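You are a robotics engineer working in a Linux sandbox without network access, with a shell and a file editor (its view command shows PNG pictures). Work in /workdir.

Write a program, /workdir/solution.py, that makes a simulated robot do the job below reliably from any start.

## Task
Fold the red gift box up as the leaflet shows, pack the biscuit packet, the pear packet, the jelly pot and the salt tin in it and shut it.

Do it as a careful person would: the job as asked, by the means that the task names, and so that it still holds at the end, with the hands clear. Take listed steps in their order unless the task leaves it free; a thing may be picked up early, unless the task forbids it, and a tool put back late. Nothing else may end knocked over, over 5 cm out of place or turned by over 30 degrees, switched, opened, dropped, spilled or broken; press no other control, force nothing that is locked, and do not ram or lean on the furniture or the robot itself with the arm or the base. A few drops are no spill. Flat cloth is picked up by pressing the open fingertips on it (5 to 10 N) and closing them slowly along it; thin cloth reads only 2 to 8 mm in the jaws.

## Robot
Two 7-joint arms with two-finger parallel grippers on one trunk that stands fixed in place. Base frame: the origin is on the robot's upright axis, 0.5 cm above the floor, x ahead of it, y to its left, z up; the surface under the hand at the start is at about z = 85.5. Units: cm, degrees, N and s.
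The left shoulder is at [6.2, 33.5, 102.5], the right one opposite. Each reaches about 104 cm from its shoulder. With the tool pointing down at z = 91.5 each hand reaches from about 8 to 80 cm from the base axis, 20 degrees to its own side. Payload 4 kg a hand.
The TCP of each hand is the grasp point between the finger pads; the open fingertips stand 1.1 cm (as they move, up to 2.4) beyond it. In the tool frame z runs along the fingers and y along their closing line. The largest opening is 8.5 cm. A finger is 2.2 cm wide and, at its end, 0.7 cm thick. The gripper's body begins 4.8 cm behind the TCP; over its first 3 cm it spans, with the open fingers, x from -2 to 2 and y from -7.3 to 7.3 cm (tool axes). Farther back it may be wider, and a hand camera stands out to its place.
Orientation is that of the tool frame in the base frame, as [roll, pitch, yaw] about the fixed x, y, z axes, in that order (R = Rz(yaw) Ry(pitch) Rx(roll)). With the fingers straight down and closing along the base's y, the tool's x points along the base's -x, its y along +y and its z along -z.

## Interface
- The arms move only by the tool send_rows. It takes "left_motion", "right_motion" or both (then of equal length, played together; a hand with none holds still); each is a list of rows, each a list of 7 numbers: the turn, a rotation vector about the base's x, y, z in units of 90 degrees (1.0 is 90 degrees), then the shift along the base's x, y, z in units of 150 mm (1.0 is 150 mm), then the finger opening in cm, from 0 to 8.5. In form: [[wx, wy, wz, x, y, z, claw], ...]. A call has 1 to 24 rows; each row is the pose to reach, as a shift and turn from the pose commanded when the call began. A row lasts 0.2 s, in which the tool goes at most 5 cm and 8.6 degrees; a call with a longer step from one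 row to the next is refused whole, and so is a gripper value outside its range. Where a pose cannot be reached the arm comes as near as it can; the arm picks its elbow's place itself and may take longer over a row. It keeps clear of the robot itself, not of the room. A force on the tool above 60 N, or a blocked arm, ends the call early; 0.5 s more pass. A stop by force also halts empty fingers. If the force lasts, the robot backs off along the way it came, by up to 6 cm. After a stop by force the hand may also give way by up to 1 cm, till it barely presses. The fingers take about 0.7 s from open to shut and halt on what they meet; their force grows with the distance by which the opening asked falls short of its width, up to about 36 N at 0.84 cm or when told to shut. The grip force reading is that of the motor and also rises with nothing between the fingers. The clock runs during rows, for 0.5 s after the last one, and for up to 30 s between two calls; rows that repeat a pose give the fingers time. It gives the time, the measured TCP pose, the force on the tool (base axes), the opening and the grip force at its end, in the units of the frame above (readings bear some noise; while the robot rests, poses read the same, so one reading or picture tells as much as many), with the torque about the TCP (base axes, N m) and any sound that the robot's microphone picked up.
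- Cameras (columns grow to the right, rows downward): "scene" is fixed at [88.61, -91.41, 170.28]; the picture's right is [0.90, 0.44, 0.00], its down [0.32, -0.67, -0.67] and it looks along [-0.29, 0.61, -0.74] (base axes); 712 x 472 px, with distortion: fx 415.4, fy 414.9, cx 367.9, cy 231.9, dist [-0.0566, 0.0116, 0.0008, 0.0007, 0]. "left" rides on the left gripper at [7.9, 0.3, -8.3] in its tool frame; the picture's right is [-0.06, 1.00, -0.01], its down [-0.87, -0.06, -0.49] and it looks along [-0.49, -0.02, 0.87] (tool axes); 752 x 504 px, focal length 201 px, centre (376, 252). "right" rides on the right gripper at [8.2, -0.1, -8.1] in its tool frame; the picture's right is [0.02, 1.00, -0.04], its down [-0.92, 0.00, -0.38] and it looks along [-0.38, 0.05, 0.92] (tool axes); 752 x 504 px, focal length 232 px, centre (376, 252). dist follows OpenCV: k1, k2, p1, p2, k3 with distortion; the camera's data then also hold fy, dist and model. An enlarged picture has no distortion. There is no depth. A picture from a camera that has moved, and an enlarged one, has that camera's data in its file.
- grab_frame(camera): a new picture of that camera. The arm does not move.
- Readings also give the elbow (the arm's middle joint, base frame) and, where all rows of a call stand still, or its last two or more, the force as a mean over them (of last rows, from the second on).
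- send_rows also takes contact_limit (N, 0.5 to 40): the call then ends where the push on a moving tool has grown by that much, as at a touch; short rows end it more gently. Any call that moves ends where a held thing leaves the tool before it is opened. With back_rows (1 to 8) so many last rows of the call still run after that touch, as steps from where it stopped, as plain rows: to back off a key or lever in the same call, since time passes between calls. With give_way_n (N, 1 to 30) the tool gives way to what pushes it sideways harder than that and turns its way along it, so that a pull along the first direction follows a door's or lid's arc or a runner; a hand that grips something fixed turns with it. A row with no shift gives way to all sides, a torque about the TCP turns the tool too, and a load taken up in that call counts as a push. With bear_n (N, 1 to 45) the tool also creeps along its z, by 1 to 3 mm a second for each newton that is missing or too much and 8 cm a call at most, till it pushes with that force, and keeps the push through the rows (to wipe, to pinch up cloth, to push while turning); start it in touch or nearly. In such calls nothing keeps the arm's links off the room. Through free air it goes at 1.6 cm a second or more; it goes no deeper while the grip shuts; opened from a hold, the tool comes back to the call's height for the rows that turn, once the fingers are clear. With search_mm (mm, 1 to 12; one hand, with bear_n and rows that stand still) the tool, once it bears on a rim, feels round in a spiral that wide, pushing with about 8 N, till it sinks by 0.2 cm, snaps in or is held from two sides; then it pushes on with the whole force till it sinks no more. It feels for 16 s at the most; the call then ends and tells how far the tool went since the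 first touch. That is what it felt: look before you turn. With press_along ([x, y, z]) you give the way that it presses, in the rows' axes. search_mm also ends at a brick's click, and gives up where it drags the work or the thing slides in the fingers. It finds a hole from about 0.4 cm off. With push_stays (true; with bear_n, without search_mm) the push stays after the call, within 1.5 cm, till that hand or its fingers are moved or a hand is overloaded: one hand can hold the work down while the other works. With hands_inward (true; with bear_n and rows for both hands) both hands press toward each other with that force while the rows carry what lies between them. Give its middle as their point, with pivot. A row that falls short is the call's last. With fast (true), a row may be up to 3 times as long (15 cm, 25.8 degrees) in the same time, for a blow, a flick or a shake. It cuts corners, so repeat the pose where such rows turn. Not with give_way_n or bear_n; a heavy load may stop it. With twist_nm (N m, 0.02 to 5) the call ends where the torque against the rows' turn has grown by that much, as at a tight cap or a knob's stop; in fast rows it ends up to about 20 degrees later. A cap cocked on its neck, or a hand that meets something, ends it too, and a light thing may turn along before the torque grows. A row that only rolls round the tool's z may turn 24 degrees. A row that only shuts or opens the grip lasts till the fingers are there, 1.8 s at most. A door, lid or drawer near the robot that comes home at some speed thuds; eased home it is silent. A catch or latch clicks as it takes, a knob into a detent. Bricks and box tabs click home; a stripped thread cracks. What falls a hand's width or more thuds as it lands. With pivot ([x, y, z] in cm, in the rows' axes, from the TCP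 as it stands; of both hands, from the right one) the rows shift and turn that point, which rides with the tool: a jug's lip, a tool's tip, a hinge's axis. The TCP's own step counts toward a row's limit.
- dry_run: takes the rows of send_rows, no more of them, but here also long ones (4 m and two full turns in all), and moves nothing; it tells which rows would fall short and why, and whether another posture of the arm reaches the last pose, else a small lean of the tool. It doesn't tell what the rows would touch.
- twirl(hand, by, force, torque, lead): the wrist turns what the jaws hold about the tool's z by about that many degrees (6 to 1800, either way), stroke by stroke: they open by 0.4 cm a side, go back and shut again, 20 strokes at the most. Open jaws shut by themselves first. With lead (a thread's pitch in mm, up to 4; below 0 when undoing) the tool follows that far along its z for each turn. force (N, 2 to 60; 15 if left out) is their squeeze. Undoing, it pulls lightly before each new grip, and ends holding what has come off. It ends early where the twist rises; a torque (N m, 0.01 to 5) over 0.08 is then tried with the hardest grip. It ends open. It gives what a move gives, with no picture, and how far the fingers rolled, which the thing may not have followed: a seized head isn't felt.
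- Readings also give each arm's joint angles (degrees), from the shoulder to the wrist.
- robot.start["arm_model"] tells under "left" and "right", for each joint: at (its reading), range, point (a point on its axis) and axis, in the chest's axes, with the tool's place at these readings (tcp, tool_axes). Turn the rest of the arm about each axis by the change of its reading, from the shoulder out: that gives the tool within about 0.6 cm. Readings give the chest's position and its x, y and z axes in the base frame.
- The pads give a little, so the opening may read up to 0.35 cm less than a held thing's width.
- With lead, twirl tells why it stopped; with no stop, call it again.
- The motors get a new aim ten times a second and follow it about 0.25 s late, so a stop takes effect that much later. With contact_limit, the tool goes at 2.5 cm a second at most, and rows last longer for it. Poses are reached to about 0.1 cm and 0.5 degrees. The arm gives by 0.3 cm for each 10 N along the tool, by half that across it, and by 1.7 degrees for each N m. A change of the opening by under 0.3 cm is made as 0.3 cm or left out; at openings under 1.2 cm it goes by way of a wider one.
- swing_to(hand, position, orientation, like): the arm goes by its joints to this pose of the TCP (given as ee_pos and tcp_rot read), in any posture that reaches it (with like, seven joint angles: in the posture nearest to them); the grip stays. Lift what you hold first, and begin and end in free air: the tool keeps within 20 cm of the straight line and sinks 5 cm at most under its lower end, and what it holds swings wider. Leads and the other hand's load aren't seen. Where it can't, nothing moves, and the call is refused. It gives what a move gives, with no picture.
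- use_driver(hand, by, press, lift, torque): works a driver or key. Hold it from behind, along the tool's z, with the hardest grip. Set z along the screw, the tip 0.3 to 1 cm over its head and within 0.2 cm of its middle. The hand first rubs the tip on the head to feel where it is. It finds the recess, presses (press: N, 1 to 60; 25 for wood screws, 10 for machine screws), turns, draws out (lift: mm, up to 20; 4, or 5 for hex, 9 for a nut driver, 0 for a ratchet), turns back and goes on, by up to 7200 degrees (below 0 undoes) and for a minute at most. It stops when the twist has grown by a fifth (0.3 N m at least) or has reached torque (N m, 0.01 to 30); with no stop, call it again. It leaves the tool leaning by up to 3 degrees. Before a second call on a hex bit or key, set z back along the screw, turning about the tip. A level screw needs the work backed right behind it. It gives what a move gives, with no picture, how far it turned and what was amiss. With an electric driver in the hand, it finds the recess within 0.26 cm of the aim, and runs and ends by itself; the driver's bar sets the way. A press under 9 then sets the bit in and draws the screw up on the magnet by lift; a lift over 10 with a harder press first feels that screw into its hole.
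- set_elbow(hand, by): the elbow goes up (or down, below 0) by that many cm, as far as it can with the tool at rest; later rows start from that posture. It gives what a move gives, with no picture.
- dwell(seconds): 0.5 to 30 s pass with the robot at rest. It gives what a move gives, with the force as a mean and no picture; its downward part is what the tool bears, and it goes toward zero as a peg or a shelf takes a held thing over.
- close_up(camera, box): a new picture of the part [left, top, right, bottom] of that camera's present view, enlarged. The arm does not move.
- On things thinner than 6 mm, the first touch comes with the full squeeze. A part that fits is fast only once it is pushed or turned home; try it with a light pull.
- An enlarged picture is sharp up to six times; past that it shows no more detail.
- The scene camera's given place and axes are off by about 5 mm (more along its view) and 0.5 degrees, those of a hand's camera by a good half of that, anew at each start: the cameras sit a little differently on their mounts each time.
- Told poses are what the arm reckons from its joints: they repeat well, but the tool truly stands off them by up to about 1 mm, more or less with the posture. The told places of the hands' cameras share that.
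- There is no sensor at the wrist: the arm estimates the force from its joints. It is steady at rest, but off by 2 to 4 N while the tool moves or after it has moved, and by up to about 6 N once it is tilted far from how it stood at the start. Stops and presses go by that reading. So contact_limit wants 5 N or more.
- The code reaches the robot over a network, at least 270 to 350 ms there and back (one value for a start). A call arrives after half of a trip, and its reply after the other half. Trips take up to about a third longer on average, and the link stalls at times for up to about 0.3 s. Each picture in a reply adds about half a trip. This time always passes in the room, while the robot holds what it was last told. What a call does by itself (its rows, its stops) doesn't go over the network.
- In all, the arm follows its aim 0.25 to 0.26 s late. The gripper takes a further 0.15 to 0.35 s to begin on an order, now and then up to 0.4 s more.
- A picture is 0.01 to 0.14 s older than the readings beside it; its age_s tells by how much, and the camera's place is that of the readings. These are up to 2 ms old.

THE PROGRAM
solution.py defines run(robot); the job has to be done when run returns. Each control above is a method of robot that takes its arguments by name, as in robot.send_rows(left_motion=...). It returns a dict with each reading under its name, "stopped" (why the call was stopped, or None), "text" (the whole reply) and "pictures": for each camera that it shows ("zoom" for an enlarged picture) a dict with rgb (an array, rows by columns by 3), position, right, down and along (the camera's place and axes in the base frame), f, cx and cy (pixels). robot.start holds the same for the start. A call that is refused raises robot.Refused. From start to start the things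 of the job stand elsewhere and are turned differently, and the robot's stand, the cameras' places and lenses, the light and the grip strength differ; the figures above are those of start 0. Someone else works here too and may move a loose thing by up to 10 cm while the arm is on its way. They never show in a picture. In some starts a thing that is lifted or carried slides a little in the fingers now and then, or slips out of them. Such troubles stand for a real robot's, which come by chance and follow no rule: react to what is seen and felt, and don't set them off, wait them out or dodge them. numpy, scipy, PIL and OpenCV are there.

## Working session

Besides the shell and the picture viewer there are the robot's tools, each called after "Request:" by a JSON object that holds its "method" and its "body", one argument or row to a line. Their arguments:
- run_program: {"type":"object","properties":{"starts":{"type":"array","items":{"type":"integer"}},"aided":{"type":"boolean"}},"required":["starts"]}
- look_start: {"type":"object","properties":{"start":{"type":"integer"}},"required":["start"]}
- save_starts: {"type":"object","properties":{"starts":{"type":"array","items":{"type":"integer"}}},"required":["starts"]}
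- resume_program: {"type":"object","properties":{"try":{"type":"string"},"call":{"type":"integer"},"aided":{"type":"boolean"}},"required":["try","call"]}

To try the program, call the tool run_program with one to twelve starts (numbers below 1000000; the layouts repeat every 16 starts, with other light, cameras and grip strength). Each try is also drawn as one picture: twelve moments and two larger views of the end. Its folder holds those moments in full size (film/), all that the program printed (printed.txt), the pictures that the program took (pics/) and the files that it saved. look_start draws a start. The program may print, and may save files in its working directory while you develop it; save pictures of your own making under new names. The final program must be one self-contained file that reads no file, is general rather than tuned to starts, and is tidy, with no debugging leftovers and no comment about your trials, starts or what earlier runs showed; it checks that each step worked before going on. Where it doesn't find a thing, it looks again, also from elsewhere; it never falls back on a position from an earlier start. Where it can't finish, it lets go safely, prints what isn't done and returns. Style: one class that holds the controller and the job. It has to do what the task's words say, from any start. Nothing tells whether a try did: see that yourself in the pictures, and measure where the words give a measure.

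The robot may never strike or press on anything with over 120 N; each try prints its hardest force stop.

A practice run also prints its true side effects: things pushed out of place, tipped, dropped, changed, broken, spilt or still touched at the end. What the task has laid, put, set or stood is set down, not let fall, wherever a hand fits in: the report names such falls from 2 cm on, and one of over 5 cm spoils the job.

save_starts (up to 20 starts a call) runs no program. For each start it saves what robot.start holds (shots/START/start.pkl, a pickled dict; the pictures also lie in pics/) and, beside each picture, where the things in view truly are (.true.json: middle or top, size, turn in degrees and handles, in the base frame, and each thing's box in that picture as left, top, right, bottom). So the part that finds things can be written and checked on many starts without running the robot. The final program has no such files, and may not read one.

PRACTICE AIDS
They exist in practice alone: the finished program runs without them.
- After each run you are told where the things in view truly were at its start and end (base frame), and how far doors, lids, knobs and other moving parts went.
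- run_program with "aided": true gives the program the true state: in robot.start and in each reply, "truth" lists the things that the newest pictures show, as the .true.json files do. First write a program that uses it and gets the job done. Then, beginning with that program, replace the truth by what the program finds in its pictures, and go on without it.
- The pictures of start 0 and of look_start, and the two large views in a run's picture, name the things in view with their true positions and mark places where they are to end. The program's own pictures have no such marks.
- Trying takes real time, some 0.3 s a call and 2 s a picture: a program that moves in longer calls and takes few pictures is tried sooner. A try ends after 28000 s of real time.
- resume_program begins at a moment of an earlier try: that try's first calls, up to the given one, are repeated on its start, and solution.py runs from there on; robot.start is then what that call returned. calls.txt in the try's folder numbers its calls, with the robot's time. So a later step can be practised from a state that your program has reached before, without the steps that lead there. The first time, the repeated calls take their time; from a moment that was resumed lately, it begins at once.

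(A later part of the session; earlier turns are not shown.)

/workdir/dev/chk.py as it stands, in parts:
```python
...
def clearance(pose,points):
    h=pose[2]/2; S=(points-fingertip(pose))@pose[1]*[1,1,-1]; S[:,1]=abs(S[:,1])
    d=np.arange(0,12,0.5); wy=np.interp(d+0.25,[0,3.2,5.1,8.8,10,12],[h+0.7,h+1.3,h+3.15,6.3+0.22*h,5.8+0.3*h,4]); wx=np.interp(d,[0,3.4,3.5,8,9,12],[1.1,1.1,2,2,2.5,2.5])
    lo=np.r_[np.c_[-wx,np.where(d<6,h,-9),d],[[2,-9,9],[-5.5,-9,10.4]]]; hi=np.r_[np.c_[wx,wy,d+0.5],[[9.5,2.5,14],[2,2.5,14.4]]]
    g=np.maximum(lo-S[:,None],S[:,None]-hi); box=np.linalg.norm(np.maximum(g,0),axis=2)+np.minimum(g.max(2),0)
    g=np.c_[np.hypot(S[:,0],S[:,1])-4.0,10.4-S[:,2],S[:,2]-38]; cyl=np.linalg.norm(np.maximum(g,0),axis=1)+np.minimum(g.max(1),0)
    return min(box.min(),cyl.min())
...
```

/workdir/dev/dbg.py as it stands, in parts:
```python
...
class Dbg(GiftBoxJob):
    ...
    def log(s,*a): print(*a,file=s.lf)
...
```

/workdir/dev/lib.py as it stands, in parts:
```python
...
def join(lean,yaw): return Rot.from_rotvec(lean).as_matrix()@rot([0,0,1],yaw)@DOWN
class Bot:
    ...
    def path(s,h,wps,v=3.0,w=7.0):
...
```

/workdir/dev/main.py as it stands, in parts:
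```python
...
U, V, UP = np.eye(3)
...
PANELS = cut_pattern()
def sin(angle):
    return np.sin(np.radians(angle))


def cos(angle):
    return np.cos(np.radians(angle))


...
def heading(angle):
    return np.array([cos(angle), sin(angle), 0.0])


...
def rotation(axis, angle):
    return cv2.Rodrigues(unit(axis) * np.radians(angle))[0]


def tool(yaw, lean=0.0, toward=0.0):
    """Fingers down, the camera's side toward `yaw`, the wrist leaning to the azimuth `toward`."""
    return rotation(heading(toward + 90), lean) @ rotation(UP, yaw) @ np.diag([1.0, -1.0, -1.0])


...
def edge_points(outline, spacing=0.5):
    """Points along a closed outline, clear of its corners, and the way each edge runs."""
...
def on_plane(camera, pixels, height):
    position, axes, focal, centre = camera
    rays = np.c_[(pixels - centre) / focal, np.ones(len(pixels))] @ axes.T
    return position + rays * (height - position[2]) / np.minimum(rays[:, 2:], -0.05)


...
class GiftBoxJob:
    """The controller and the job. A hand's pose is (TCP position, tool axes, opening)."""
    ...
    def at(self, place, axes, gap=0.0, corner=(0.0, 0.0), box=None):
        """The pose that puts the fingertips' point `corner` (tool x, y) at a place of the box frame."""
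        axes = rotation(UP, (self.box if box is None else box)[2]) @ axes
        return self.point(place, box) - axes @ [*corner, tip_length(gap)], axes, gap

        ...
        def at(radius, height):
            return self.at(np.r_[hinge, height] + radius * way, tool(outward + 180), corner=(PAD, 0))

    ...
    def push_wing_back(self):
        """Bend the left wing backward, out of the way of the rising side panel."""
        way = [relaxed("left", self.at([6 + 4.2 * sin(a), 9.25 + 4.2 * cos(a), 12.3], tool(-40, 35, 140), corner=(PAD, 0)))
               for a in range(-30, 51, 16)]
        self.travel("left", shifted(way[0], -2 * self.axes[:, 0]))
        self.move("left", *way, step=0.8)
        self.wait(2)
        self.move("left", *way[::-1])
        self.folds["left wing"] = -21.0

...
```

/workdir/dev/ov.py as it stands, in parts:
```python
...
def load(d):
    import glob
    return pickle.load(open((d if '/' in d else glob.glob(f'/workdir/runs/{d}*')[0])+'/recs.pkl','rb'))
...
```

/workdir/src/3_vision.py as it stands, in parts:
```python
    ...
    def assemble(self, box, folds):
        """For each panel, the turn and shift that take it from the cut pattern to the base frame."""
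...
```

View /workdir/pics/m.png

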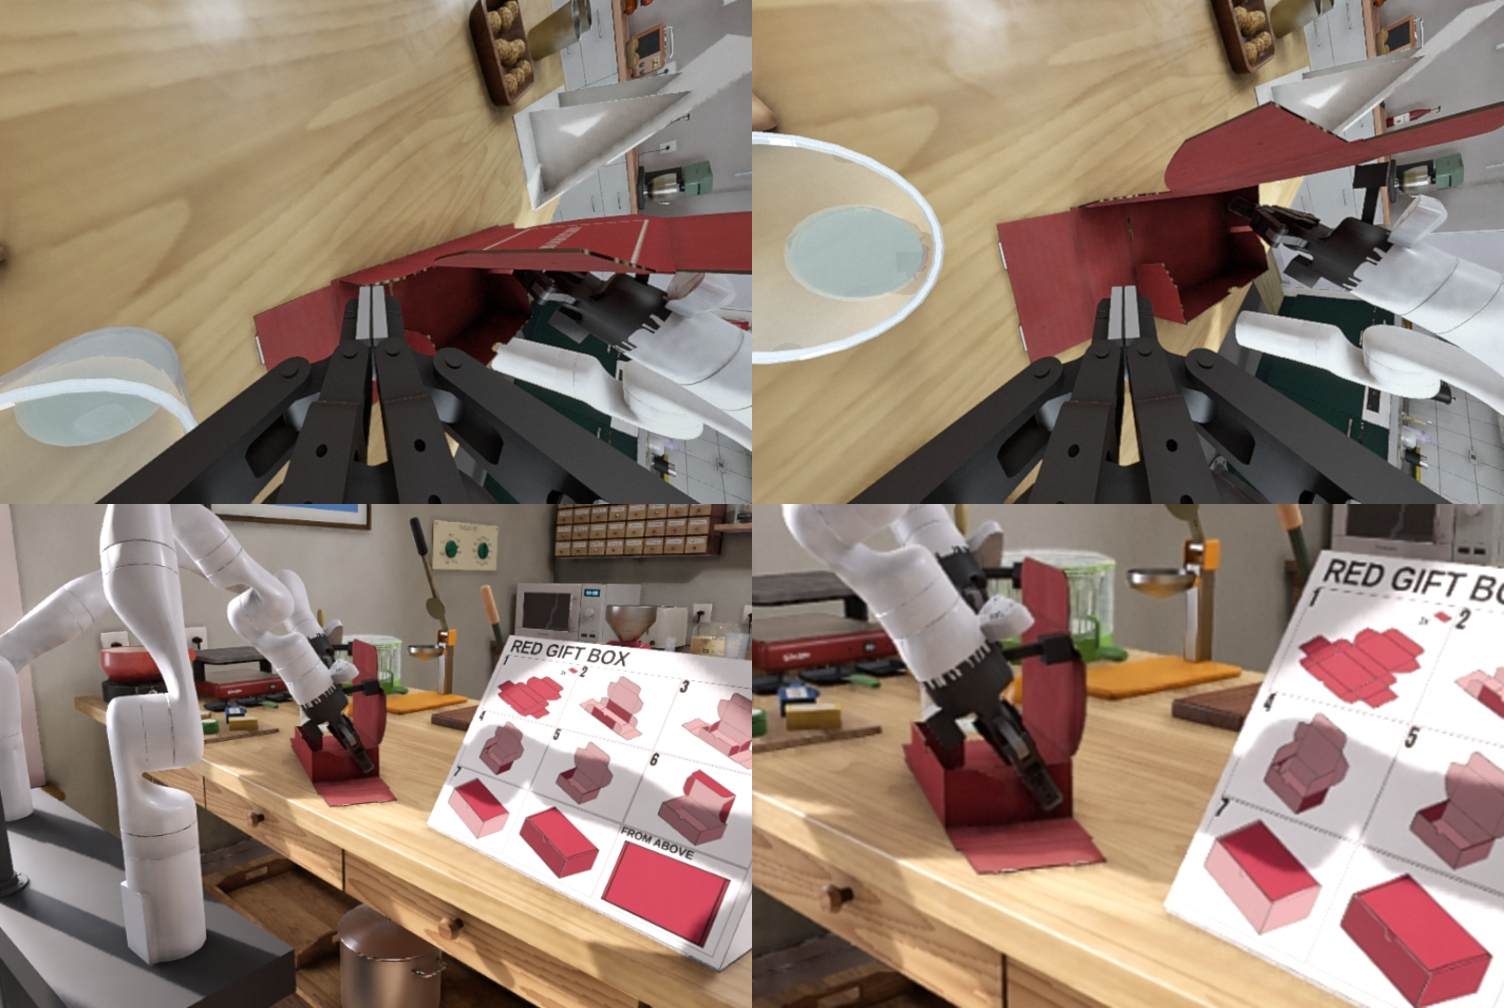

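```bash
cd /workdir && ls shots | tr '\n' ' '; ls shots/10 shots/10/pics; python3 - <<'E'
import json,glob,numpy as np
for d in sorted(glob.glob('shots/*'),key=lambda d:(int(d[6:])%16,int(d[6:]))):
    T={}
    for f in glob.glob(d+'/pics/*.true.json'):
        j=json.load(open(f))
        for t in (j if isinstance(j,list) else j.get('things',j.get('truth'))): T[t['name']]=t
    b=T['red gift box']; yaw=np.radians(b['yaw']+90); R=np.array([[np.cos(yaw),np.sin(yaw)],[-np.sin(yaw),np.cos(yaw)]])
    o=[]
    for n,t in T.items():
        if 'gift box' in n or 'centre' not in t or 'foot_top_z' not in t: continue
        p=R@(np.array(t['centre'][:2])-b['centre'][:2]); h=t['foot_top_z'][1]-b['centre'][2]
        if abs(p[1])<48 and -20<p[0]<30 and h>5 and 'leaflet' not in n: o.append(f"{n[:14]}{p.round(0).tolist()} s{np.round(t['size'][:2],0).tolist()} h{h:.1f}")
    print(d[6:],int(d[6:])%16,'; '.join(o))
E
```

```text
0 1 10 11 12 13 14 15 16 2 3 30 4 46 5 6 7 8 9 shots/10:
pics
start.pkl

shots/10/pics:
000_left.json
000_left.png
000_left.true.json
000_right.json
000_right.png
000_right.true.json
000_scene.json
000_scene.png
000_scene.true.json
0 0 
16 0 
1 1 juice glass[9.0, 31.0] s[7.0, 7.0] h8.6
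2 2 
3 3 
4 4 juice glass[14.0, 35.0] s[7.0, 7.0] h8.3
5 5 
6 6 
7 7 
8 8 
9 9 
10 10 juice glass[1.0, 37.0] s[6.0, 6.0] h8.5
11 11 
12 12 
13 13 
14 14 
30 14 juice glass[5.0, 30.0] s[7.0, 7.0] h8.6
46 14 juice glass[2.0, 42.0] s[7.0, 7.0] h8.6
15 15 
```

```bash
cd /workdir && cat dev/chk.py | head -80; cat runs/058_start74*/printed.txt
```

```text
from mock import *
import os
KIN=os.environ.get('KIN','1')=='1'; SKIP=os.environ.get('SKIP','').split(','); Arm.W=np.array(eval(os.environ.get('W','[1]*7')),float)
def handpts(pose,wrist=None):
    h=pose[2]/2; P=[]
    for lo,hi in (([-1.1,h,0],[1.1,h+1.0,3.5]),([-2,h,3.5],[2,h+2.8,7]),([-2.5,0,7],[2.5,min(7.3,h+6),11]),([0,0,9],[9.5,2.5,14]),([-5.5,0,10.4],[4.5,4.5,14.4]),([-4,0,14],[4,4,38])):
        g=np.stack(np.meshgrid(*[np.linspace(a,b,max(2,int((b-a)/3)+1)) for a,b in zip(lo,hi)]),-1).reshape(-1,3); P+=[g,g*[1,-1,1]]
    return fingertip(pose)+(np.vstack(P)*[1,1,-1])@pose[1].T
def clearance(pose,points):
    h=pose[2]/2; S=(points-fingertip(pose))@pose[1]*[1,1,-1]; S[:,1]=abs(S[:,1])
    d=np.arange(0,12,0.5); wy=np.interp(d+0.25,[0,3.2,5.1,8.8,10,12],[h+0.7,h+1.3,h+3.15,6.3+0.22*h,5.8+0.3*h,4]); wx=np.interp(d,[0,3.4,3.5,8,9,12],[1.1,1.1,2,2,2.5,2.5])
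    lo=np.r_[np.c_[-wx,np.where(d<6,h,-9),d],[[2,-9,9],[-5.5,-9,10.4]]]; hi=np.r_[np.c_[wx,wy,d+0.5],[[9.5,2.5,14],[2,2.5,14.4]]]
    g=np.maximum(lo-S[:,None],S[:,None]-hi); box=np.linalg.norm(np.maximum(g,0),axis=2)+np.minimum(g.max(2),0)
    g=np.c_[np.hypot(S[:,0],S[:,1])-4.0,10.4-S[:,2],S[:,2]-38]; cyl=np.linalg.norm(np.maximum(g,0),axis=1)+np.minimum(g.max(1),0)
    return min(box.min(),cyl.min())
def check(n):
    j=sim(n); bad={}
    def note(k,v): bad[k]=max(bad.get(k,-1e9),v)
    ring=np.array([heading(a) for a in range(0,360,15)]); IP={}
    for k,(top,yaw,L) in j.tt.items():
        sl=KINDS[k].slim; sh=ring if sl==1 else ring/np.abs(ring).max(1,keepdims=True)*[1,sl,0]; IP[k]=top+L/2*sh@rotation(UP,yaw).T
    F=j.point([*[(-11,-30.7),(1,-33),(-8,-31),(3,-35),(-16,-22.5),(-17,-26),(-6,-31),(-10,-35),(-24,-21.5),(-5,-33),(7,-32),(-28,-20),(-10,-23.5),(-3,-33),(-2,-37),(-8,-34)][n],0],j.blank)
    ST=np.array([F+[15*a,-b,25.5*a] for a in np.linspace(0,1,15) for b in range(0,30,2)])
    G=[[(19,17.5),(24,31)],[(9,31)],[(16,26),(18,41)],[(-3,30)],[(16,35)],[(28,17),(32,32)],[(25,27)],[(15.5,18.5),(18.5,29)],[(22,28),(27,36)],[(26,23),(19,37)],[(5,30),(7,41)],[(23,20),(30,34)],[(20,25)],[(20,26),(22,38)],[(6,30),(1.5,42)],[(23,27),(23,39)]][n]
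    GL=np.array([j.point([*g,z],j.blank)+3.8*r for g in G for z in (8.7,7,5) for r in ring])
    for t in j.robot.tr:
        h,w,q=t['h'],t['w'],t['q']; k=f"{h[0]}:{w}"; pose=t['cmd'][h]
        if t['e']>0.3: note(k+' ERR',t['e'])
        for i,l in ((0,150),(2,120),(3,143),(4,170),(5,115),(6,170)):
            if abs(q[i])>l: note(k+f' j{i+1}',abs(q[i]))
        if t.get('swing'): note(k+' swing',1)
        hp=handpts(pose); c=clearance(t['cmd'][OTHER[h]],hp)
        if c<1: note(k+' hand',-c)
        if w not in('pick','put','squeeze','carry','set_down'):
            left=[IP[x] for x in IP if x not in t['packed']]
            if left and (c:=clearance(pose,np.vstack(left)))<1: note(k+' item',-c)
        if (c:=clearance(pose,GL))<1.5: note(k+' glass',-c)
        if (c:=clearance(pose,ST))<1.5: note(k+' leaf',-c)
    bs=[];[bs.append(x) for t in j.robot.tr if t['box'] is not None and (x:=np.r_[rotation(UP,-j.blank[2])[:2,:2]@(t['box']-j.blank)[:2],t['box'][2]-j.blank[2]].round().astype(int).tolist())!=(bs[-1] if bs else [0,0,0])]
    if KIN:
        g={}
        for k,v in bad.items():
            if k.split()[1] not in('hand','item','leaf','glass'): g.setdefault(k.split()[0],[]).append(k.split()[1]+(f'={v:.1f}' if 'ERR' in k else ''))
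        return f"{n} t{j.robot.t:.0f} "+' '.join(k+'('+','.join(v)+')' for k,v in list(g.items())[:6])
    bad={k:v for k,v in bad.items() if k.split()[1] in('hand','item','leaf','glass') and k not in SKIP}
    return f"{n} t{j.robot.t:.0f} {bs} "+'; '.join(f'{k} {v:.0f}' if abs(v)>9 else f'{k} {v:.1f}' for k,v in bad.items())
if __name__=='__main__':
    from multiprocessing import Pool
    for r in Pool(2).map(check,eval(sys.argv[1]) if len(sys.argv)>1 else range(16)): print(r.replace(', ',','))
Stopped: the left back ear panel doesn't stay folded. Not done: fold its walls, crease its lid, make room for packing, pack the biscuit packet, pack the pear packet, pack the jelly pot, pack the salt tin, shut the box.
```

```bash
cd /workdir && cat dev/ov.py | head -40; python3 - <<'E'
import sys; sys.path.insert(0,'dev')
import ov,numpy as np
from main import *
recs=ov.load('058_start74')
for n,px in ((101,[(190,245),(0,133),(0,360),(100,150),(100,345)]),(106,[(100,380),(0,402),(190,415)])):
    r=next(r for r in recs if r['n']==n); st=r['state']; name,p=r['raw'][0]
    cam=(np.array(p['position']),np.column_stack([p[k] for k in('right','down','along')]),p['f'],np.array([p['cx'],p['cy']]))
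    P=on_plane(cam,np.array(px,float),st['table']+8.6)
    L=(P-np.r_[st['blank'][:2],0])@rotation(UP,st['blank'][2]); print(L.round(1), st['blank'],st['box'])
E
```

```text
import sys,pickle,types
sys.path.insert(0,'/workdir/dev')
import main as M, numpy as np, cv2
def job(rec):
    j=M.GiftBoxJob.__new__(M.GiftBoxJob)
    j.edges={n:M.edge_points(p[3]) for n,p in M.PANELS.items()}
    for k,v in pickle.loads(pickle.dumps(rec['state'])).items(): setattr(j,k,v)
    if not hasattr(j,'locked'):
        j.locked={'floor'}
        for h in ('left','right'):
            if j.folds[h+' lining']>80: j.locked|={'front','back'}|{f'{h} {k}' for k in ('wall','rim','lining','front ear','back ear')}; j.folds.update(front=89.,back=88.5)
    j.things={k:M.Thing(*v) for k,v in j.things.items()}
    return j
def load(d):
    import glob
    return pickle.load(open((d if '/' in d else glob.glob(f'/workdir/runs/{d}*')[0])+'/recs.pkl','rb'))
def views(rec):
    out=[]
    for n,p in rec['raw']:
        p=dict(p); p['rgb']=cv2.imdecode(p['rgb'],1); v=M.GiftBoxJob.view(n,p); v['raw']=p['rgb']; out.append(v)
    return out
def draw(j,v,box,folds,col,img=None):
    img=v['raw'].copy() if img is None else img
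    cam=j.camera(v)
    for n,(t,s) in j.assemble(box,folds).items():
        pts=j.edges[n][0]@t.T+s
        ok=(pts-cam[0])@cam[1][:,2]>1
        for p in M.project(cam,pts[ok]): cv2.circle(img,tuple(int(x) for x in p),1,col,-1)
    return img
def sheet(imgs,nc=2,name='/workdir/pics/m.png',scale=1):
    while len(imgs)%nc: imgs.append(imgs[0]*0)
    im=np.vstack([np.hstack(imgs[i:i+nc]) for i in range(0,len(imgs),nc)])
    if scale!=1: im=cv2.resize(im,None,fx=scale,fy=scale,interpolation=cv2.INTER_AREA)
    cv2.imwrite(name,im[...,::-1])
if __name__=='__main__':
    imgs=[]
    for a in sys.argv[1:]:
        if not a.isdigit(): recs=load(a); continue
        r=next(r for r in recs if r['n']==int(a)); j=job(r); vs=views(r)
        tf={**j.folds,**r['tf']}
[[ 3.9 26.  94.4]
 [ 7.6 29.3 94.4]
 [ 1.7 30.5 94.4]
 [ 7.2 27.6 94.4]
 [ 1.3 28.8 94.4]] [ 49.61520844 -19.55214463 -31.69346507] [ 49.48133026 -19.15474958 -31.6524538 ]
[[ 7.1 27.5 94.4]
 [ 7.4 28.8 94.4]
 [ 5.1 26.1 94.4]] [ 49.61520844 -19.55214463 -31.69346507] [ 49.49706402 -19.21585942 -31.83492047]
```

```bash
cd /workdir && W=200 ./lg 058_start79 88 150
```

```text
88 raise_back r[6.5,-9.9,3.0] F[-1,-1,6] g0.2 D60 BW=34 box[-0.2,0.0,-0.7]t0
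89 release_ear/grip r[6.5,-9.9,3.4] F[1,2,1] g5.95 D60 box[-0.2,0.0,-0.7]t0
90 raise_back/release_ear r[6.0,-9.9,8.3] F[1,2,0] g5.95 D61 box[-0.2,0.0,-0.7]t0
LOOK [-0.04, 0.02, -0.05] moved [-0.2, -0.0, -0.7] [('BW', 32, 32.6)]
94 raise_back/travel r[7.7,-9.8,8.3] F[0,2,1] g5.95 D71
95 raise_back r[6.8,-9.9,3.2] F[1,3,1] g5.95 D68
96 raise_back/grip r[6.7,-9.8,2.7] F[1,3,1] g0.2 D68
97 raise_back r[4.5,-9.8,2.4] F[6,3,2] g0.2 D38 BW=83
99 raise_back r[6.0,-10.0,2.9] F[-3,1,4] g0.2 D62 BW=43 box[-0.2,0.0,-1.0]t0
100 release_ear/grip r[6.2,-9.8,3.5] F[1,2,1] g6.0 D62 BW=40 box[-0.2,0.0,-1.0]t0
101 raise_back/release_ear r[6.1,-9.8,8.5] F[2,3,1] g6.0 D64 box[-0.2,0.0,-1.0]t0
LOOK [-0.14, 0.12, -0.27] moved [-0.1, -0.1, -0.8] [('BW', 40, 40.3)]
105 raise_back/travel r[7.1,-9.8,8.4] F[0,0,1] g6.0 D69
106 raise_back r[6.4,-9.8,3.5] F[-1,1,1] g6.0 D67
107 raise_back/grip r[6.3,-9.8,2.9] F[0,2,1] g0.2 D67
108 let_go/ease l[-0.9,4.2,0.8] F[-2,-2,8] g0.0 D51
109 raise_back/let_go l[-0.9,6.7,9.5] F[0,-1,0] g0.0 D53
110 park/travel l[-2.0,24.0,16.0] F[0,-1,0] g0.0 D50
111 raise_back r[4.1,-9.9,2.2] F[2,3,3] g0.2 D37 BW=90 box[0.1,0.1,-1.3]t0
112 raise_back/press r[4.1,-9.9,2.1] F[0,0,23] g0.2 D36 RO=2 BW=92 box[0.1,0.1,-1.3]t0
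STANDS True 91.8
LOOK [0.22, 0.0, 0.43] moved [-0.2, 0.1, -1.7] []
116 sweep_ear/travel l[-12.2,13.4,9.4] F[1,-1,0] g0.0 D44 box[0.2,0.0,0.4]t0
117 sweep_ear l[-10.4,11.3,1.8] F[0,-1,0] g0.0 D42 box[0.2,0.0,0.4]t0
118 sweep_ear/crease l[-3.0,6.6,3.0] F[0,-1,1] g0.0 D51 LFE=152 box[0.2,0.0,0.4]t0
120 sweep_ear/crease l[-3.7,13.5,8.7] F[0,-1,0] g0.0 D49 LFE=90 box[0.2,0.0,0.4]t0
LOOK [-0.05, -0.04, -0.33] moved [0.3, 0.1, 0.8] [('LFE', 90, 90.5)]
123 square_front/travel l[-10.0,4.9,8.6] F[1,-1,-2] g0.0 D51
124 square_front l[-8.6,4.9,4.1] F[1,-2,0] g0.0 D50
125 square_front l[-7.1,4.9,4.1] F[0,-1,-1] g0.0 D51 FW=92
126 square_front l[-9.1,4.9,9.6] F[1,-1,-1] g0.0 D52 FW=90
127 push_wing_back/travel l[1.1,13.4,11.7] F[0,-1,-1] g0.0 D45
128 push_wing_back l[8.5,12.4,11.6] F[0,-1,-1] g0.0 D51 LW=-46
130 push_wing_back l[3.2,13.4,11.7] F[2,-2,0] g0.0 D46 LW=-23
131 travel l[-0.0,18.9,9.9] F[-2,-2,0] g0.0 D40
132 travel l[-0.0,18.9,9.9] F[-1,-3,1] g0.0 D41
133 press r[4.1,-9.9,1.8] F[3,1,20] g0.2 D36
LOOK [-0.07, -0.12, -0.04] moved [0.0, 0.1, -0.3] []
136 sweep_ear/travel l[6.1,17.9,8.2] F[0,-2,0] g0.0 D46
137 sweep_ear l[8.5,12.8,2.6] F[0,-1,2] g0.0 D48
138 sweep_ear/crease l[1.6,10.7,3.5] F[0,3,-1] g0.0 D46 RBE=103 LBE=32 LW=-44 box[-2.3,-1.8,14.0]t1
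139 sweep_ear/crease l[2.9,7.5,4.2] F[-2,3,0] g0.0 D52 RBE=110 LID=-2 LBE=14 LW=-123 box[-3.2,-3.3,21.0]t2 !STOP stopped in row 6 (left hand): the force on the tool changed by as much
140 sweep_ear/crease l[6.2,17.8,8.1] F[-1,-1,1] g0.0 D45 LID=1 LW=-67 box[-3.0,-3.1,20.0]t0
LOOK [-0.21, -0.05, -0.07] moved [-2.6, -3.2, 20.0] [('LBE', 90, 14.1)]
143 sweep_ear/travel l[6.1,17.8,8.0] F[1,0,2] g0.0 D34 box[-0.2,-0.1,-0.1]t0
144 sweep_ear/travel l[6.1,18.0,8.2] F[-1,-2,1] g0.0 D34 box[-0.2,-0.1,-0.1]t0
145 sweep_ear l[8.5,12.8,2.5] F[-1,-1,1] g0.0 D37 box[-0.2,-0.1,-0.1]t0
146 sweep_ear/crease l[1.6,10.6,3.5] F[-1,-2,0] g0.0 D45 RBE=113 LBE=95 box[-0.8,-0.4,3.9]t0
147 sweep_ear/crease l[3.2,6.4,3.7] F[-1,-1,0] g0.0 D55 RBE=109 LID=-4 LBE=153
149 sweep_ear/crease l[3.7,13.6,8.5] F[1,-3,-1] g0.0 D40 LBE=91
```

```bash
cd /workdir; for d in runs/05[3-8]*; do echo -n "${d:5:13} "; grep -E "sweep_ear/crease.*LBE=" $d/log.txt | head -2 | sed -e 's/ J\[[^]]*\]//; s/sweep_ear.crease//; s/ g0.0//' | cut -c1-95 | tr '\n' '|'; echo; done
```

```text
053_start42 
054_start32 100  l[1.8,11.1,3.3] F[-1,11,-1] D43 LBE=86|101  l[3.1,6.4,3.3] F[-1,1,-1] D52 LBE=152|
054_start35 99  l[1.8,11.0,3.3] F[-1,8,1] D58 LBE=89|100  l[3.2,6.4,3.3] F[-1,0,1] D63 LBE=153|
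054_start36 114  l[1.8,11.1,3.4] F[-2,9,0] D60 LBE=90|115  l[3.2,6.5,3.4] F[-1,0,0] D69 LBE=153|
054_start46 111  l[2.0,11.6,4.4] F[-3,11,12] D65 LBE=75 box[0.4,0.1,-0.8]t0|112  l[3.1,6.4,3.3] F[0,-2,1] D70 RFE=87 RBE=86 LBE=95 box[1.0,0.0,-4.8]t0|
055_start49 103  l[1.6,10.6,3.3] F[-1,0,-1] D49 LBE=97|104  l[3.1,6.5,3.4] F[-1,0,0] D54 LBE=152|
055_start50 103  l[1.8,11.1,3.4] F[-2,6,2] D46 LO=-2 LBE=88|104  l[3.2,6.5,3.3] F[-2,1,2] D55 LBE=153|
055_start53 104  l[1.9,11.8,3.1] F[1,0,-2] D46 LBE=81 !STOP stopped in row 24 (left hand): the force on the|110  l[1.7,11.2,3.4] F[-1,11,0] D48 LBE=86|
055_start54 114  l[1.7,10.5,3.3] F[0,1,-2] D40 LBE=98|115  l[3.2,6.4,3.3] F[-1,-1,-2] D48 LBE=152|
055_start55 115  l[1.7,10.5,3.3] F[-1,2,0] D43 LBE=100 box[0.0,0.3,0.1]t1|116  l[3.2,6.5,3.3] F[-2,1,0] D51 LBE=156 box[0.0,0.3,0.1]t1|
055_start56 103  l[1.9,11.1,3.4] F[0,9,4] D50 LBE=88|125  l[1.7,11.0,3.3] F[-1,5,4] D51 LBE=90 RO=0|
055_start57 104  l[1.6,10.5,3.2] F[0,-1,-3] D49 LBE=97|105  l[3.1,6.4,3.3] F[-1,-1,-2] D57 LBE=153|
055_start58 110  l[1.7,10.6,3.3] F[2,1,-2] D55 LBE=95|111  l[3.2,6.5,3.3] F[0,1,0] D60 LBE=153|
055_start59 103  l[1.7,11.0,3.2] F[0,11,0] D56 LBE=89|117  l[1.6,10.3,3.4] F[0,3,-1] D56 LBE=100|
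055_start60 114  l[1.7,10.7,3.3] F[-1,5,2] D45 LBE=94|115  l[3.2,6.5,3.2] F[-2,1,2] D55 LBE=153 LID=-4|
055_start61 103  l[1.7,11.1,3.3] F[0,10,0] D55 LBE=90|104  l[3.2,6.4,3.2] F[-3,2,1] D64 LBE=154|
055_start63 
056_start63 
057_start56 105  l[1.7,10.4,3.4] F[-2,-1,1] D51 LBE=97 LFE=88|106  l[3.3,6.4,3.6] F[-2,0,2] D61 LBE=154|
058_start64 107  l[1.7,10.6,3.3] F[-1,1,1] D43 LBE=96|108  l[3.2,6.5,3.5] F[-3,0,0] D52 LBE=153|
058_start66 107  l[1.6,10.5,3.3] F[2,1,1] D46 LBE=96|108  l[3.1,6.4,3.5] F[0,2,1] D55 LBE=152 LID=-3|
058_start67 106  l[1.6,10.6,3.4] F[-1,2,1] D59 RBE=95 LBE=94 box[-1.0,-0.7,7.1]t0|107  l[3.2,6.4,3.6] F[-1,2,0] D63 RBE=90 LBE=154 LID=-5|
058_start68 119  l[1.7,10.5,3.5] F[-1,2,-2] D60 LBE=98|120  l[3.2,6.5,3.6] F[-3,0,-2] D69 LBE=152 LID=-2|
058_start74 
058_start77 115  l[1.6,10.4,3.4] F[1,0,2] D55 LBE=98|116  l[3.2,6.4,3.7] F[-1,0,2] D63 LBE=152 LID=-2|
058_start78 106  l[1.7,10.6,3.4] F[-1,1,1] D65 LBE=96|107  l[3.2,6.4,3.5] F[0,2,0] D70 LBE=151|
058_start79 138  l[1.6,10.7,3.5] F[0,3,-1] D46 RBE=103 LBE=32 LW=-44 box[-2.3,-1.8,14.0]t1|139  l[2.9,7.5,4.2] F[-2,3,0] D52 RBE=110 LID=-2 LBE=14 LW=-123 box[-3.2,-3.3,21.0]t2 !STOP sto|
```

```bash
cd /workdir && W=210 ./lg 058_start78 112 140
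```

```text
112 raise_side/ease r[4.1,-9.9,1.0] F[1,2,3] g0.2 D30
113 raise_side/travel l[-0.2,22.0,12.7] F[1,0,1] g0.0 D70
114 raise_side/travel l[-0.3,21.9,12.7] F[1,0,1] g0.0 D70
115 raise_side r[4.1,-10.2,1.1] F[-1,-1,6] g0.2 D28 RO=15 box[0.2,-0.3,0.1]t15
116 raise_side/press r[4.1,-10.2,1.0] F[1,0,11] g0.2 D28 box[0.2,-0.4,0.1]t15
117 raise_side l[-0.3,21.1,4.9] F[1,1,2] g0.0 D69 box[0.2,-0.4,0.1]t15
118 raise_side/crease l[-0.3,9.1,9.4] F[0,3,4] g0.0 D70 LFE=90 LO=90 box[0.2,-0.4,0.1]t15
120 raise_side/crease l[-0.4,18.4,16.0] F[0,1,2] g0.0 D70 box[0.2,-0.4,-0.9]t15
121 raise_side/ease r[4.1,-10.2,1.1] F[-1,1,4] g0.2 D28 box[0.2,-0.4,0.1]t15
122 raise_side r[4.1,-9.8,1.0] F[-3,1,4] g0.2 D30 RO=4
123 raise_side/press r[4.1,-9.8,1.0] F[-2,1,13] g0.2 D29
STANDS True 91.3
125 slacken_back/press r[4.1,-9.8,1.0] F[-1,1,9] g0.2 D30
126 slacken_back/ease r[4.1,-9.8,1.1] F[-2,0,2] g0.2 D30
127 raise_side/slacken_back r[4.2,-9.8,1.1] F[-1,3,0] g0.2 D31 BW=88
128 slacken_back/press r[4.2,-9.8,1.1] F[-2,3,6] g0.2 D31
129 roll_side/travel l[1.3,22.5,7.8] F[-1,1,0] g4.16 D64
130 roll_side l[1.4,13.0,7.2] F[-1,0,1] g4.16 D65 LO=86 LT=2
131 roll_side l[1.5,8.5,5.6] F[1,1,8] g4.52/1.6 D66 LFE=96 LO=90 LT=58 LI=34 LBE=92
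132 roll_side l[1.0,8.2,2.5] F[0,0,0] g4.32 D71 LFE=89 LO=89 LT=43 LI=96 LBE=90
133 roll_side l[1.1,8.5,2.2] F[0,-2,0] g3.45/1.4 D70 LI=104 RBE=89
134 roll_side l[1.0,9.0,2.2] F[0,-2,0] g2.56/2.8 D70 LI=112
135 roll_side l[1.0,9.4,2.2] F[-1,-1,0] g1.72/3.3 D70 LT=49 LI=117
136 roll_side l[1.0,9.6,2.1] F[-1,-1,0] g1.44/2.1 D70 LT=51 box[0.3,0.2,-0.9]t0 !STOP stopped in row 2 (left hand): the held thing left the tool; the comman
137 roll_side l[1.0,9.7,2.2] F[-2,0,-1] g1.08/1.2 D70 LT=53 LI=120 box[0.2,0.0,-0.9]t0
138 roll_side l[1.0,9.9,2.1] F[-1,0,0] g0.64 D70 LI=125 box[0.3,0.1,-0.9]t0
139 let_go/grip l[1.0,9.9,2.2] F[-1,-1,-1] g2.48 D70 LT=49 LI=117 box[0.3,0.1,-0.9]t0
140 roll_side/let_go l[-0.5,10.0,11.9] F[-1,0,1] g2.44 D71 LT=30 LI=72 box[0.4,0.2,-0.9]t0
```

```bash
cd /workdir && grep -E "FW=|FW'|square_front" runs/058_start78*/log.txt | sed -e 's/ J\[[^]]*\]//' | cut -c1-170 | head -20; python3 - <<'E'
import sys,glob; sys.path.insert(0,'dev')
import ov,re
for d in sorted(glob.glob('runs/05[458]*')):
    try: recs=ov.load(d)
    except Exception as e: continue
    b=[r for r in recs if r['kind']=='back']
    L=[l for l in open(d+'/log.txt') if ' roll_side ' in l]
    def pick(h):
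        M=[l for l in L if f' {h}[' in l]
        return re.sub(r' J\[[^]]*\]| roll_side| box\S*| D\d+| g\S+','',M[1].strip())[:75] if len(M)>1 else ''
    print(d[5:18],[(r['tf'].get('front'),r['tf'].get('left front ear'),r['tf'].get('left back ear')) for r in b[1:2]],pick('l'),'|',pick('r'))
E
```

```text
30 raise_front/pry r[-11.6,5.4,3.8] F[-12,-3,5] g0.0 D47 FW=40
31 raise_front r[-12.6,5.5,3.4] F[-1,1,-1] g0.0 D46 FW=36
33 raise_front/crease r[-3.2,-1.8,2.6] F[-9,0,6] g0.0 D49 FW=148 RFE=-18 LFE=-18
34 crease/wait FW=151 RFE=-30 LFE=-30
35 raise_front/crease r[-11.1,-1.8,9.0] F[1,0,-3] g0.0 D46 FW=89 RFE=-14 LFE=-14
LOOK [0.03, -0.06, -0.21] moved [0.2, -0.0, 1.2] [('FW', 89, 89.3)]
40 sweep_ear/crease r[-2.9,-6.5,3.0] F[3,-2,-1] g0.0 D48 FW=83 RFE=151
58 pin l[-0.9,4.0,1.1] F[0,0,3] g0.0 D70 FW=80
62 pin/press l[-0.8,4.1,0.9] F[2,-1,12] g0.0 D69 FW=76
92 square_front/travel l[-10.0,5.0,8.6] F[1,0,-1] g0.0 D65
93 square_front l[-8.5,4.9,4.0] F[-1,0,1] g0.0 D65
94 square_front l[-7.7,4.9,4.0] F[-11,3,3] g0.0 D66 RFE=88 RO=2 box[0.3,-0.2,-1.5]t0
95 square_front l[-9.0,5.1,9.5] F[0,1,1] g0.0 D66 box[0.3,-0.2,-1.5]t0
187 give_up/let_go l[-3.6,10.2,23.9] F[-1,0,-1] g2.48 D71 FW=88
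054_start32 [] 124 l[1.4,8.4,5.0] F[0,2,0] LI=9 LO=90 LT=87 | 171 r[1.4,-8.6,4.9] F[-2,0,4] RO=90 RT=92 RI=9
054_start35 [] 123 l[1.4,8.4,5.0] F[0,0,2] LFE=90 LO=90 LT=88 LI=9 | 169 r[1.4,-8.5,5.1] F[0,-2,-1] RO=90 RT=90 RI=9
054_start36 [] 138 l[1.5,8.5,5.1] F[-1,1,1] LT=89 LI=10 | 184 r[1.4,-8.5,5.1] F[-2,-1,5] RO=90 RT=84 RI=10
054_start46 [] 135 l[1.3,8.5,5.0] F[-1,-2,1] | 
055_start49 [(88.1, 89.3, 90.0)] 129 l[1.3,8.4,5.1] F[-1,0,-1] LT=87 LI=10 | 175 r[1.4,-8.6,5.1] F[1,-1,4] RO=90 RT=86 RI=10
055_start50 [(86.8, 120.7, 90.5)] 128 l[1.3,8.5,5.0] F[0,0,2] LFE=103 | 199 r[1.4,-8.5,5.0] F[0,1,3] RO=90 RT=89 RI=9
055_start53 [(89.4, 90.3, 91.0)] 134 l[1.4,8.5,5.2] F[1,0,-1] LI=10 LT=84 | 181 r[1.4,-8.6,5.1] F[2,-1,1] RO=90 RT=85 RI=10
055_start54 [(89.3, 90.1, 90.2)] 139 l[1.4,8.5,5.0] F[1,0,1] LO=90 LT=89 LI=9 | 187 r[1.4,-8.4,5.0] F[0,0,0] RO=90 RT=88 RI=10
055_start55 [(89.7, 91.8, 92.3)] 140 l[1.4,8.6,5.0] F[-1,1,2] LO=90 LT=92 LI=9 | 188 r[1.5,-8.4,5.1] F[0,-1,0] RO=90 RT=87 RI=9
055_start56 [(90.2, 96.0, 96.1)] 174 l[1.7,9.1,5.5] F[-1,11,9] LFE=97 LO=91 LT=79 LI=11 LBE=98 | 221 r[1.3,-8.6,5.0] F[1,-2,1] RO=90 RT=87 RI=10
055_start57 [(89.6, 92.7, 91.3)] 128 l[1.4,8.4,5.0] F[0,-3,-2] LO=90 LT=89 LI=9 | 177 r[1.4,-8.5,5.0] F[3,1,2] RO=90 RT=86 RI=9
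055_start59 [(91.1, 94.2, 94.4)] 143 l[1.4,8.7,5.4] F[1,7,4] LFE=92 LT=80 LI=10 | 191 r[1.4,-8.6,4.9] F[1,-1,-1] LT=92 RO=90 RT=92 RI=8
055_start60 [(89.1, 93.8, 93.7)] 139 l[1.4,8.6,5.0] F[1,3,2] LI=10 LT=87 | 186 r[1.4,-8.5,5.1] F[0,-1,5] RO=90 RT=86 RI=10
055_start61 [(0.0, -0.0, 93.3)] 128 l[1.4,8.4,4.9] F[-2,2,3] LO=91 LT=92 LI=8 LBE=96 | 176 r[1.4,-8.5,5.0] F[0,-2,0] RO=90 RT=87 RI=9
055_start63 []  | 
058_start64 [(90.5, 92.6, 91.2)] 131 l[1.4,8.6,5.0] F[0,0,2] LO=90 LT=90 LI=8 | 179 r[1.3,-8.4,5.1] F[1,2,2] RO=90 RT=86 RI=10
058_start66 [(87.3, 105.2, 111.6)] 131 l[1.4,8.5,4.9] F[0,3,3] LO=90 LT=88 LI=10 | 180 r[1.4,-8.5,5.0] F[1,-2,1] RO=90 RT=88 RI=9
058_start67 [(89.7, 91.3, 91.6)] 131 l[1.4,8.6,5.1] F[1,3,4] LFE=92 LT=86 LI=10 | 177 r[1.4,-8.5,5.1] F[0,-1,0] RO=90 RT=88 RFE=90 RI=9
058_start68 [(88.3, 94.0, 93.9)] 143 l[1.4,8.4,5.1] F[-1,0,1] LO=90 LT=86 LI=10 | 191 r[1.3,-8.5,5.0] F[2,1,1] RO=90 RT=87 RI=9 RBE=90
058_start74 []  | 
058_start77 [(89.9, 94.6, 94.4)] 140 l[1.4,8.4,5.1] F[1,0,5] LO=90 LT=85 LI=10 | 188 r[1.3,-8.6,5.2] F[0,1,4] RO=90 RT=85 RI=10
058_start78 [(76.5, 90.1, 90.0)] 131 l[1.5,8.5,5.6] F[1,1,8] LFE=96 LO=90 LT=58 LI=34 LBE=92 | 
058_start79 [(89.8, 90.9, 90.9)] 170 l[1.4,8.5,5.1] F[0,0,0] LO=90 LI=10 LT=86 | 218 r[1.4,-8.5,5.2] F[2,2,2] RFE=90 RO=90 RT=84 RI=10
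```

```bash
cd /workdir && J=1 W=210 ./lg 058_start78 54 104 | grep -v release_ear; ./res 058_start78 100 pass; python3 - <<'E'
import sys,glob; sys.path.insert(0,'dev')
import ov
for r in ov.load('058_start78')[:14]: print(r['n'],r['kind'],{k:r['tf'].get(k) for k in('front','right front ear','right back ear','back') if k in r['fresh']})
E
```

```text
LOOK [0.04, 0.03, -0.32] moved [0.1, -0.0, -0.2] [('RBE', 91, 90.7)]
55 let_go/ease l[4.9,7.6,0.9] F[-2,2,21] g0.0 D69 J[24,69,-32,41,-16,50,48]
56 let_go l[3.5,10.4,7.6] F[0,0,1] g0.0 D69 J[22,63,-31,42,-16,57,45]
57 pin/travel l[-0.9,4.1,8.0] F[0,2,2] g0.0 D71 J[36,62,-7,31,-31,71,-88]
58 pin l[-0.9,4.0,1.1] F[0,0,3] g0.0 D70 J[35,65,-9,39,-32,62,-82] FW=80
LOOK [0.02, -0.01, -0.37] moved [-0.2, 0.1, 0.0] []
62 pin/press l[-0.8,4.1,0.9] F[2,-1,12] g0.0 D69 J[34,64,-10,43,-32,59,-80] FW=76
63 raise_back/travel r[10.3,-9.8,7.1] F[0,-1,-2] g6.08 D71 J[-12,60,16,29,-14,113,-3]
64 raise_back r[8.4,-9.9,2.5] F[1,0,-2] g6.04 D68 J[-10,57,16,44,-13,101,-1]
65 raise_back/grip r[8.2,-9.8,2.0] F[0,1,-2] g0.2 D68 J[-10,57,15,45,-13,101,-1]
66 raise_back r[5.5,-9.9,2.9] F[2,2,0] g0.2 D32 J[10,21,21,132,-11,-13,-3] BW=58
68 raise_back r[6.9,-9.9,2.7] F[0,0,-2] g0.2 D51 J[0,30,20,93,-12,49,1] BW=25 box[-0.2,0.0,-0.4]t0
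LOOK [0.07, -0.02, 0.16] moved [-0.1, 0.1, -0.5] [('BW', 25, 25.1)]
74 raise_back/travel r[9.3,-10.0,7.8] F[1,0,0] g6.04 D71 J[-11,59,17,30,-15,114,-3]
75 raise_back r[7.3,-9.9,3.2] F[1,0,0] g6.04 D67 J[-9,56,17,46,-14,102,-1]
76 raise_back/grip r[7.1,-9.9,2.7] F[0,0,-1] g0.2 D68 J[-9,56,17,46,-14,102,-1]
77 let_go/ease l[-0.8,4.0,0.9] F[-1,1,12] g0.0 D69 J[35,64,-9,42,-32,60,-81]
78 raise_back/let_go l[-1.4,6.7,9.0] F[0,1,1] g0.0 D70 J[33,58,-8,38,-31,70,-85]
79 park/travel l[-8.0,24.0,16.0] F[1,0,1] g0.0 D60 J[26,30,-17,72,4,54,7]
80 raise_back r[4.2,-9.9,2.2] F[0,2,1] g0.2 D30 J[13,21,24,134,-9,-14,-6] BW=89
81 raise_back/press r[4.2,-9.9,1.4] F[-1,3,19] g0.2 D29 J[11,23,22,137,-8,-20,-8] BW=92
STANDS True 91.8
LOOK [-0.01, 0.03, 0.46] moved [0.0, -0.1, -0.3] []
85 sweep_ear/travel l[-12.1,13.5,9.3] F[0,0,1] g0.0 D60 J[44,36,0,70,-11,56,-67]
86 sweep_ear l[-10.3,11.4,1.8] F[0,0,2] g0.0 D60 J[45,44,0,72,-12,48,-67]
87 sweep_ear/crease l[-2.9,6.6,3.0] F[0,1,2] g0.0 D69 J[47,56,2,42,-11,64,-71] LFE=145
89 sweep_ear/crease l[-3.6,13.6,8.7] F[0,1,0] g0.0 D68 J[42,49,0,48,-11,67,-66] LFE=86
LOOK [0.07, -0.06, 0.52] moved [-0.0, 0.1, -0.1] [('LFE', 90, 86.2)]
92 square_front/travel l[-10.0,5.0,8.6] F[1,0,-1] g0.0 D65 J[56,44,-2,58,7,59,-37]
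93 square_front l[-8.5,4.9,4.0] F[-1,0,1] g0.0 D65 J[55,48,-2,59,7,54,-37]
94 square_front l[-7.7,4.9,4.0] F[-11,3,3] g0.0 D66 J[54,49,-2,55,7,57,-36] RFE=88 RO=2 box[0.3,-0.2,-1.5]t0
95 square_front l[-9.0,5.1,9.5] F[0,1,1] g0.0 D66 J[55,45,-2,54,7,62,-36] box[0.3,-0.2,-1.5]t0
96 push_wing_back/travel l[1.2,13.4,11.6] F[0,0,0] g0.0 D64 J[29,45,-22,60,4,44,20] box[0.2,-0.1,-0.5]t0
97 push_wing_back l[8.5,12.6,11.6] F[-2,2,1] g0.0 D69 J[32,56,-21,39,5,52,22] LW=-41
99 push_wing_back l[3.2,13.6,11.6] F[0,1,1] g0.0 D65 J[30,48,-22,54,4,47,21] LW=-20
100 travel l[0.0,19.0,10.0] F[1,1,2] g0.0 D63 J[11,51,-31,62,-20,48,6]
101 press r[3.9,-10.0,1.0] F[1,3,19] g0.2 D30 J[11,22,22,135,-8,-16,-8]
LOOK [0.22, 0.03, 0.41] moved [-0.2, -0.0, -0.9] []
104 sweep_ear/travel l[6.0,18.1,7.9] F[-1,1,3] g0.0 D68 J[16,61,-29,45,-18,55,6] box[0.2,0.0,0.4]t0
19 survey {'front': 0.0, 'back': -0.0}
23 locate {'front': 0.0, 'back': -0.0}
36 locate {'front': 89.3, 'right front ear': -13.8, 'back': 0.0}
43 locate {'right front ear': 89.3, 'back': 0.0}
53 locate {'front': 83.1, 'right back ear': 90.7, 'back': 0.0}
60 locate {'front': 79.7, 'right back ear': 90.7, 'back': -0.0}
72 locate {'front': 74.8, 'right front ear': 89.3, 'right back ear': 90.0, 'back': 25.1}
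82 back {'front': 74.9, 'right front ear': 89.2, 'right back ear': 90.1, 'back': 91.8}
83 locate {'front': 74.9, 'right front ear': 89.2, 'right back ear': 90.1, 'back': 91.8}
90 locate {'right front ear': 89.2, 'right back ear': 90.0, 'back': 91.8}
102 locate {'right front ear': 87.2, 'right back ear': 89.4, 'back': 91.4}
110 locate {'right front ear': 87.2, 'right back ear': 89.3, 'back': 91.4}
124 back {'front': 76.5, 'right front ear': 86.6, 'right back ear': 89.2, 'back': 91.3}
141 locate {'right front ear': 86.6, 'right back ear': 87.7, 'back': 89.4}[(82, 'back'), (83, 'locate'), (90, 'locate'), (102, 'locate'), (110, 'locate'), (124, 'back')]
```

```bash
cd /workdir/dev && cat > g1.py <<'E'
from chk import *
j=GiftBoxJob.__new__(GiftBoxJob); j.table=0; j.box=np.zeros(3); j.edges={n:edge_points(p[3],0.25) for n,p in PANELS.items()}
ring=np.array([heading(a) for a in range(0,360,8)])
def glass(u,v): return np.vstack([[u,v,z]+r*ring for z,r in((8.6,3.4),(7.5,3.3),(6,3.2),(4,3.1))])
def card(names,**f):
    F=dict.fromkeys(PANELS,0.); F.update({k.replace('_',' '):v for k,v in f.items()}); P=j.assemble(j.box,F)
    return np.vstack([j.edges[n][0]@P[n][0].T+P[n][1] for n in names])
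if __name__=='__main__':
    G=glass(4.7,29.0); W=card(['left wing'],back=91.8,left_wing=-21,lid=-2); E=card(['left back ear'],back=91.8)
    for tip in ([6.2,18,8.2],[7,16.3,6.9],[7.5,15.2,5.2],[8,14,3.8],[8.6,12.8,2.5],[8.6,12.8,3.3],[7.5,15.2,6.0]):
        p=j.at(tip,tool(0,45,115)); print(tip,[round(clearance(p,X),1) for X in (G,W,E)])
E
python3 g1.py; grep -B1 -A1 "sweep_ear l" ../runs/055_start58*/log.txt | tail -4 | cut -c1-150;  grep -A1 "sweep_ear l" ../runs/058_start78*/log.txt | tail -2 | cut -c1-150
```

```text
[6.2, 18, 8.2] [np.float64(0.8), np.float64(4.2), np.float64(4.5)]
[7, 16.3, 6.9] [np.float64(-0.1), np.float64(3.3), np.float64(2.3)]
[7.5, 15.2, 5.2] [np.float64(-0.2), np.float64(2.2), np.float64(0.6)]
[8, 14, 3.8] [np.float64(0.8), np.float64(1.0), np.float64(0.5)]
[8.6, 12.8, 2.5] [np.float64(1.4), np.float64(0.1), np.float64(-0.1)]
[8.6, 12.8, 3.3] [np.float64(1.9), np.float64(-0.1), np.float64(0.4)]
[7.5, 15.2, 6.0] [np.float64(-0.2), np.float64(2.2), np.float64(1.1)]
--
108 sweep_ear/travel l[6.2,17.9,8.8] F[3,0,-3] g0.0 D65 J[4,55,-29,57,-23,63,21]
109 sweep_ear l[8.5,12.8,3.3] F[2,-3,0] g0.0 D65 J[9,60,-28,57,-23,56,21]
110 sweep_ear/crease l[1.7,10.6,3.3] F[2,1,-2] g0.0 D55 J[31,39,-1,84,-31,37,-48] LBE=95
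105 sweep_ear l[8.6,13.0,2.5] F[-1,1,2] g0.0 D70 J[22,68,-27,37,-17,52,4]
106 sweep_ear/crease l[1.7,10.6,3.4] F[-1,1,1] g0.0 D65 J[44,52,6,56,-21,45,-76] LBE=96
```

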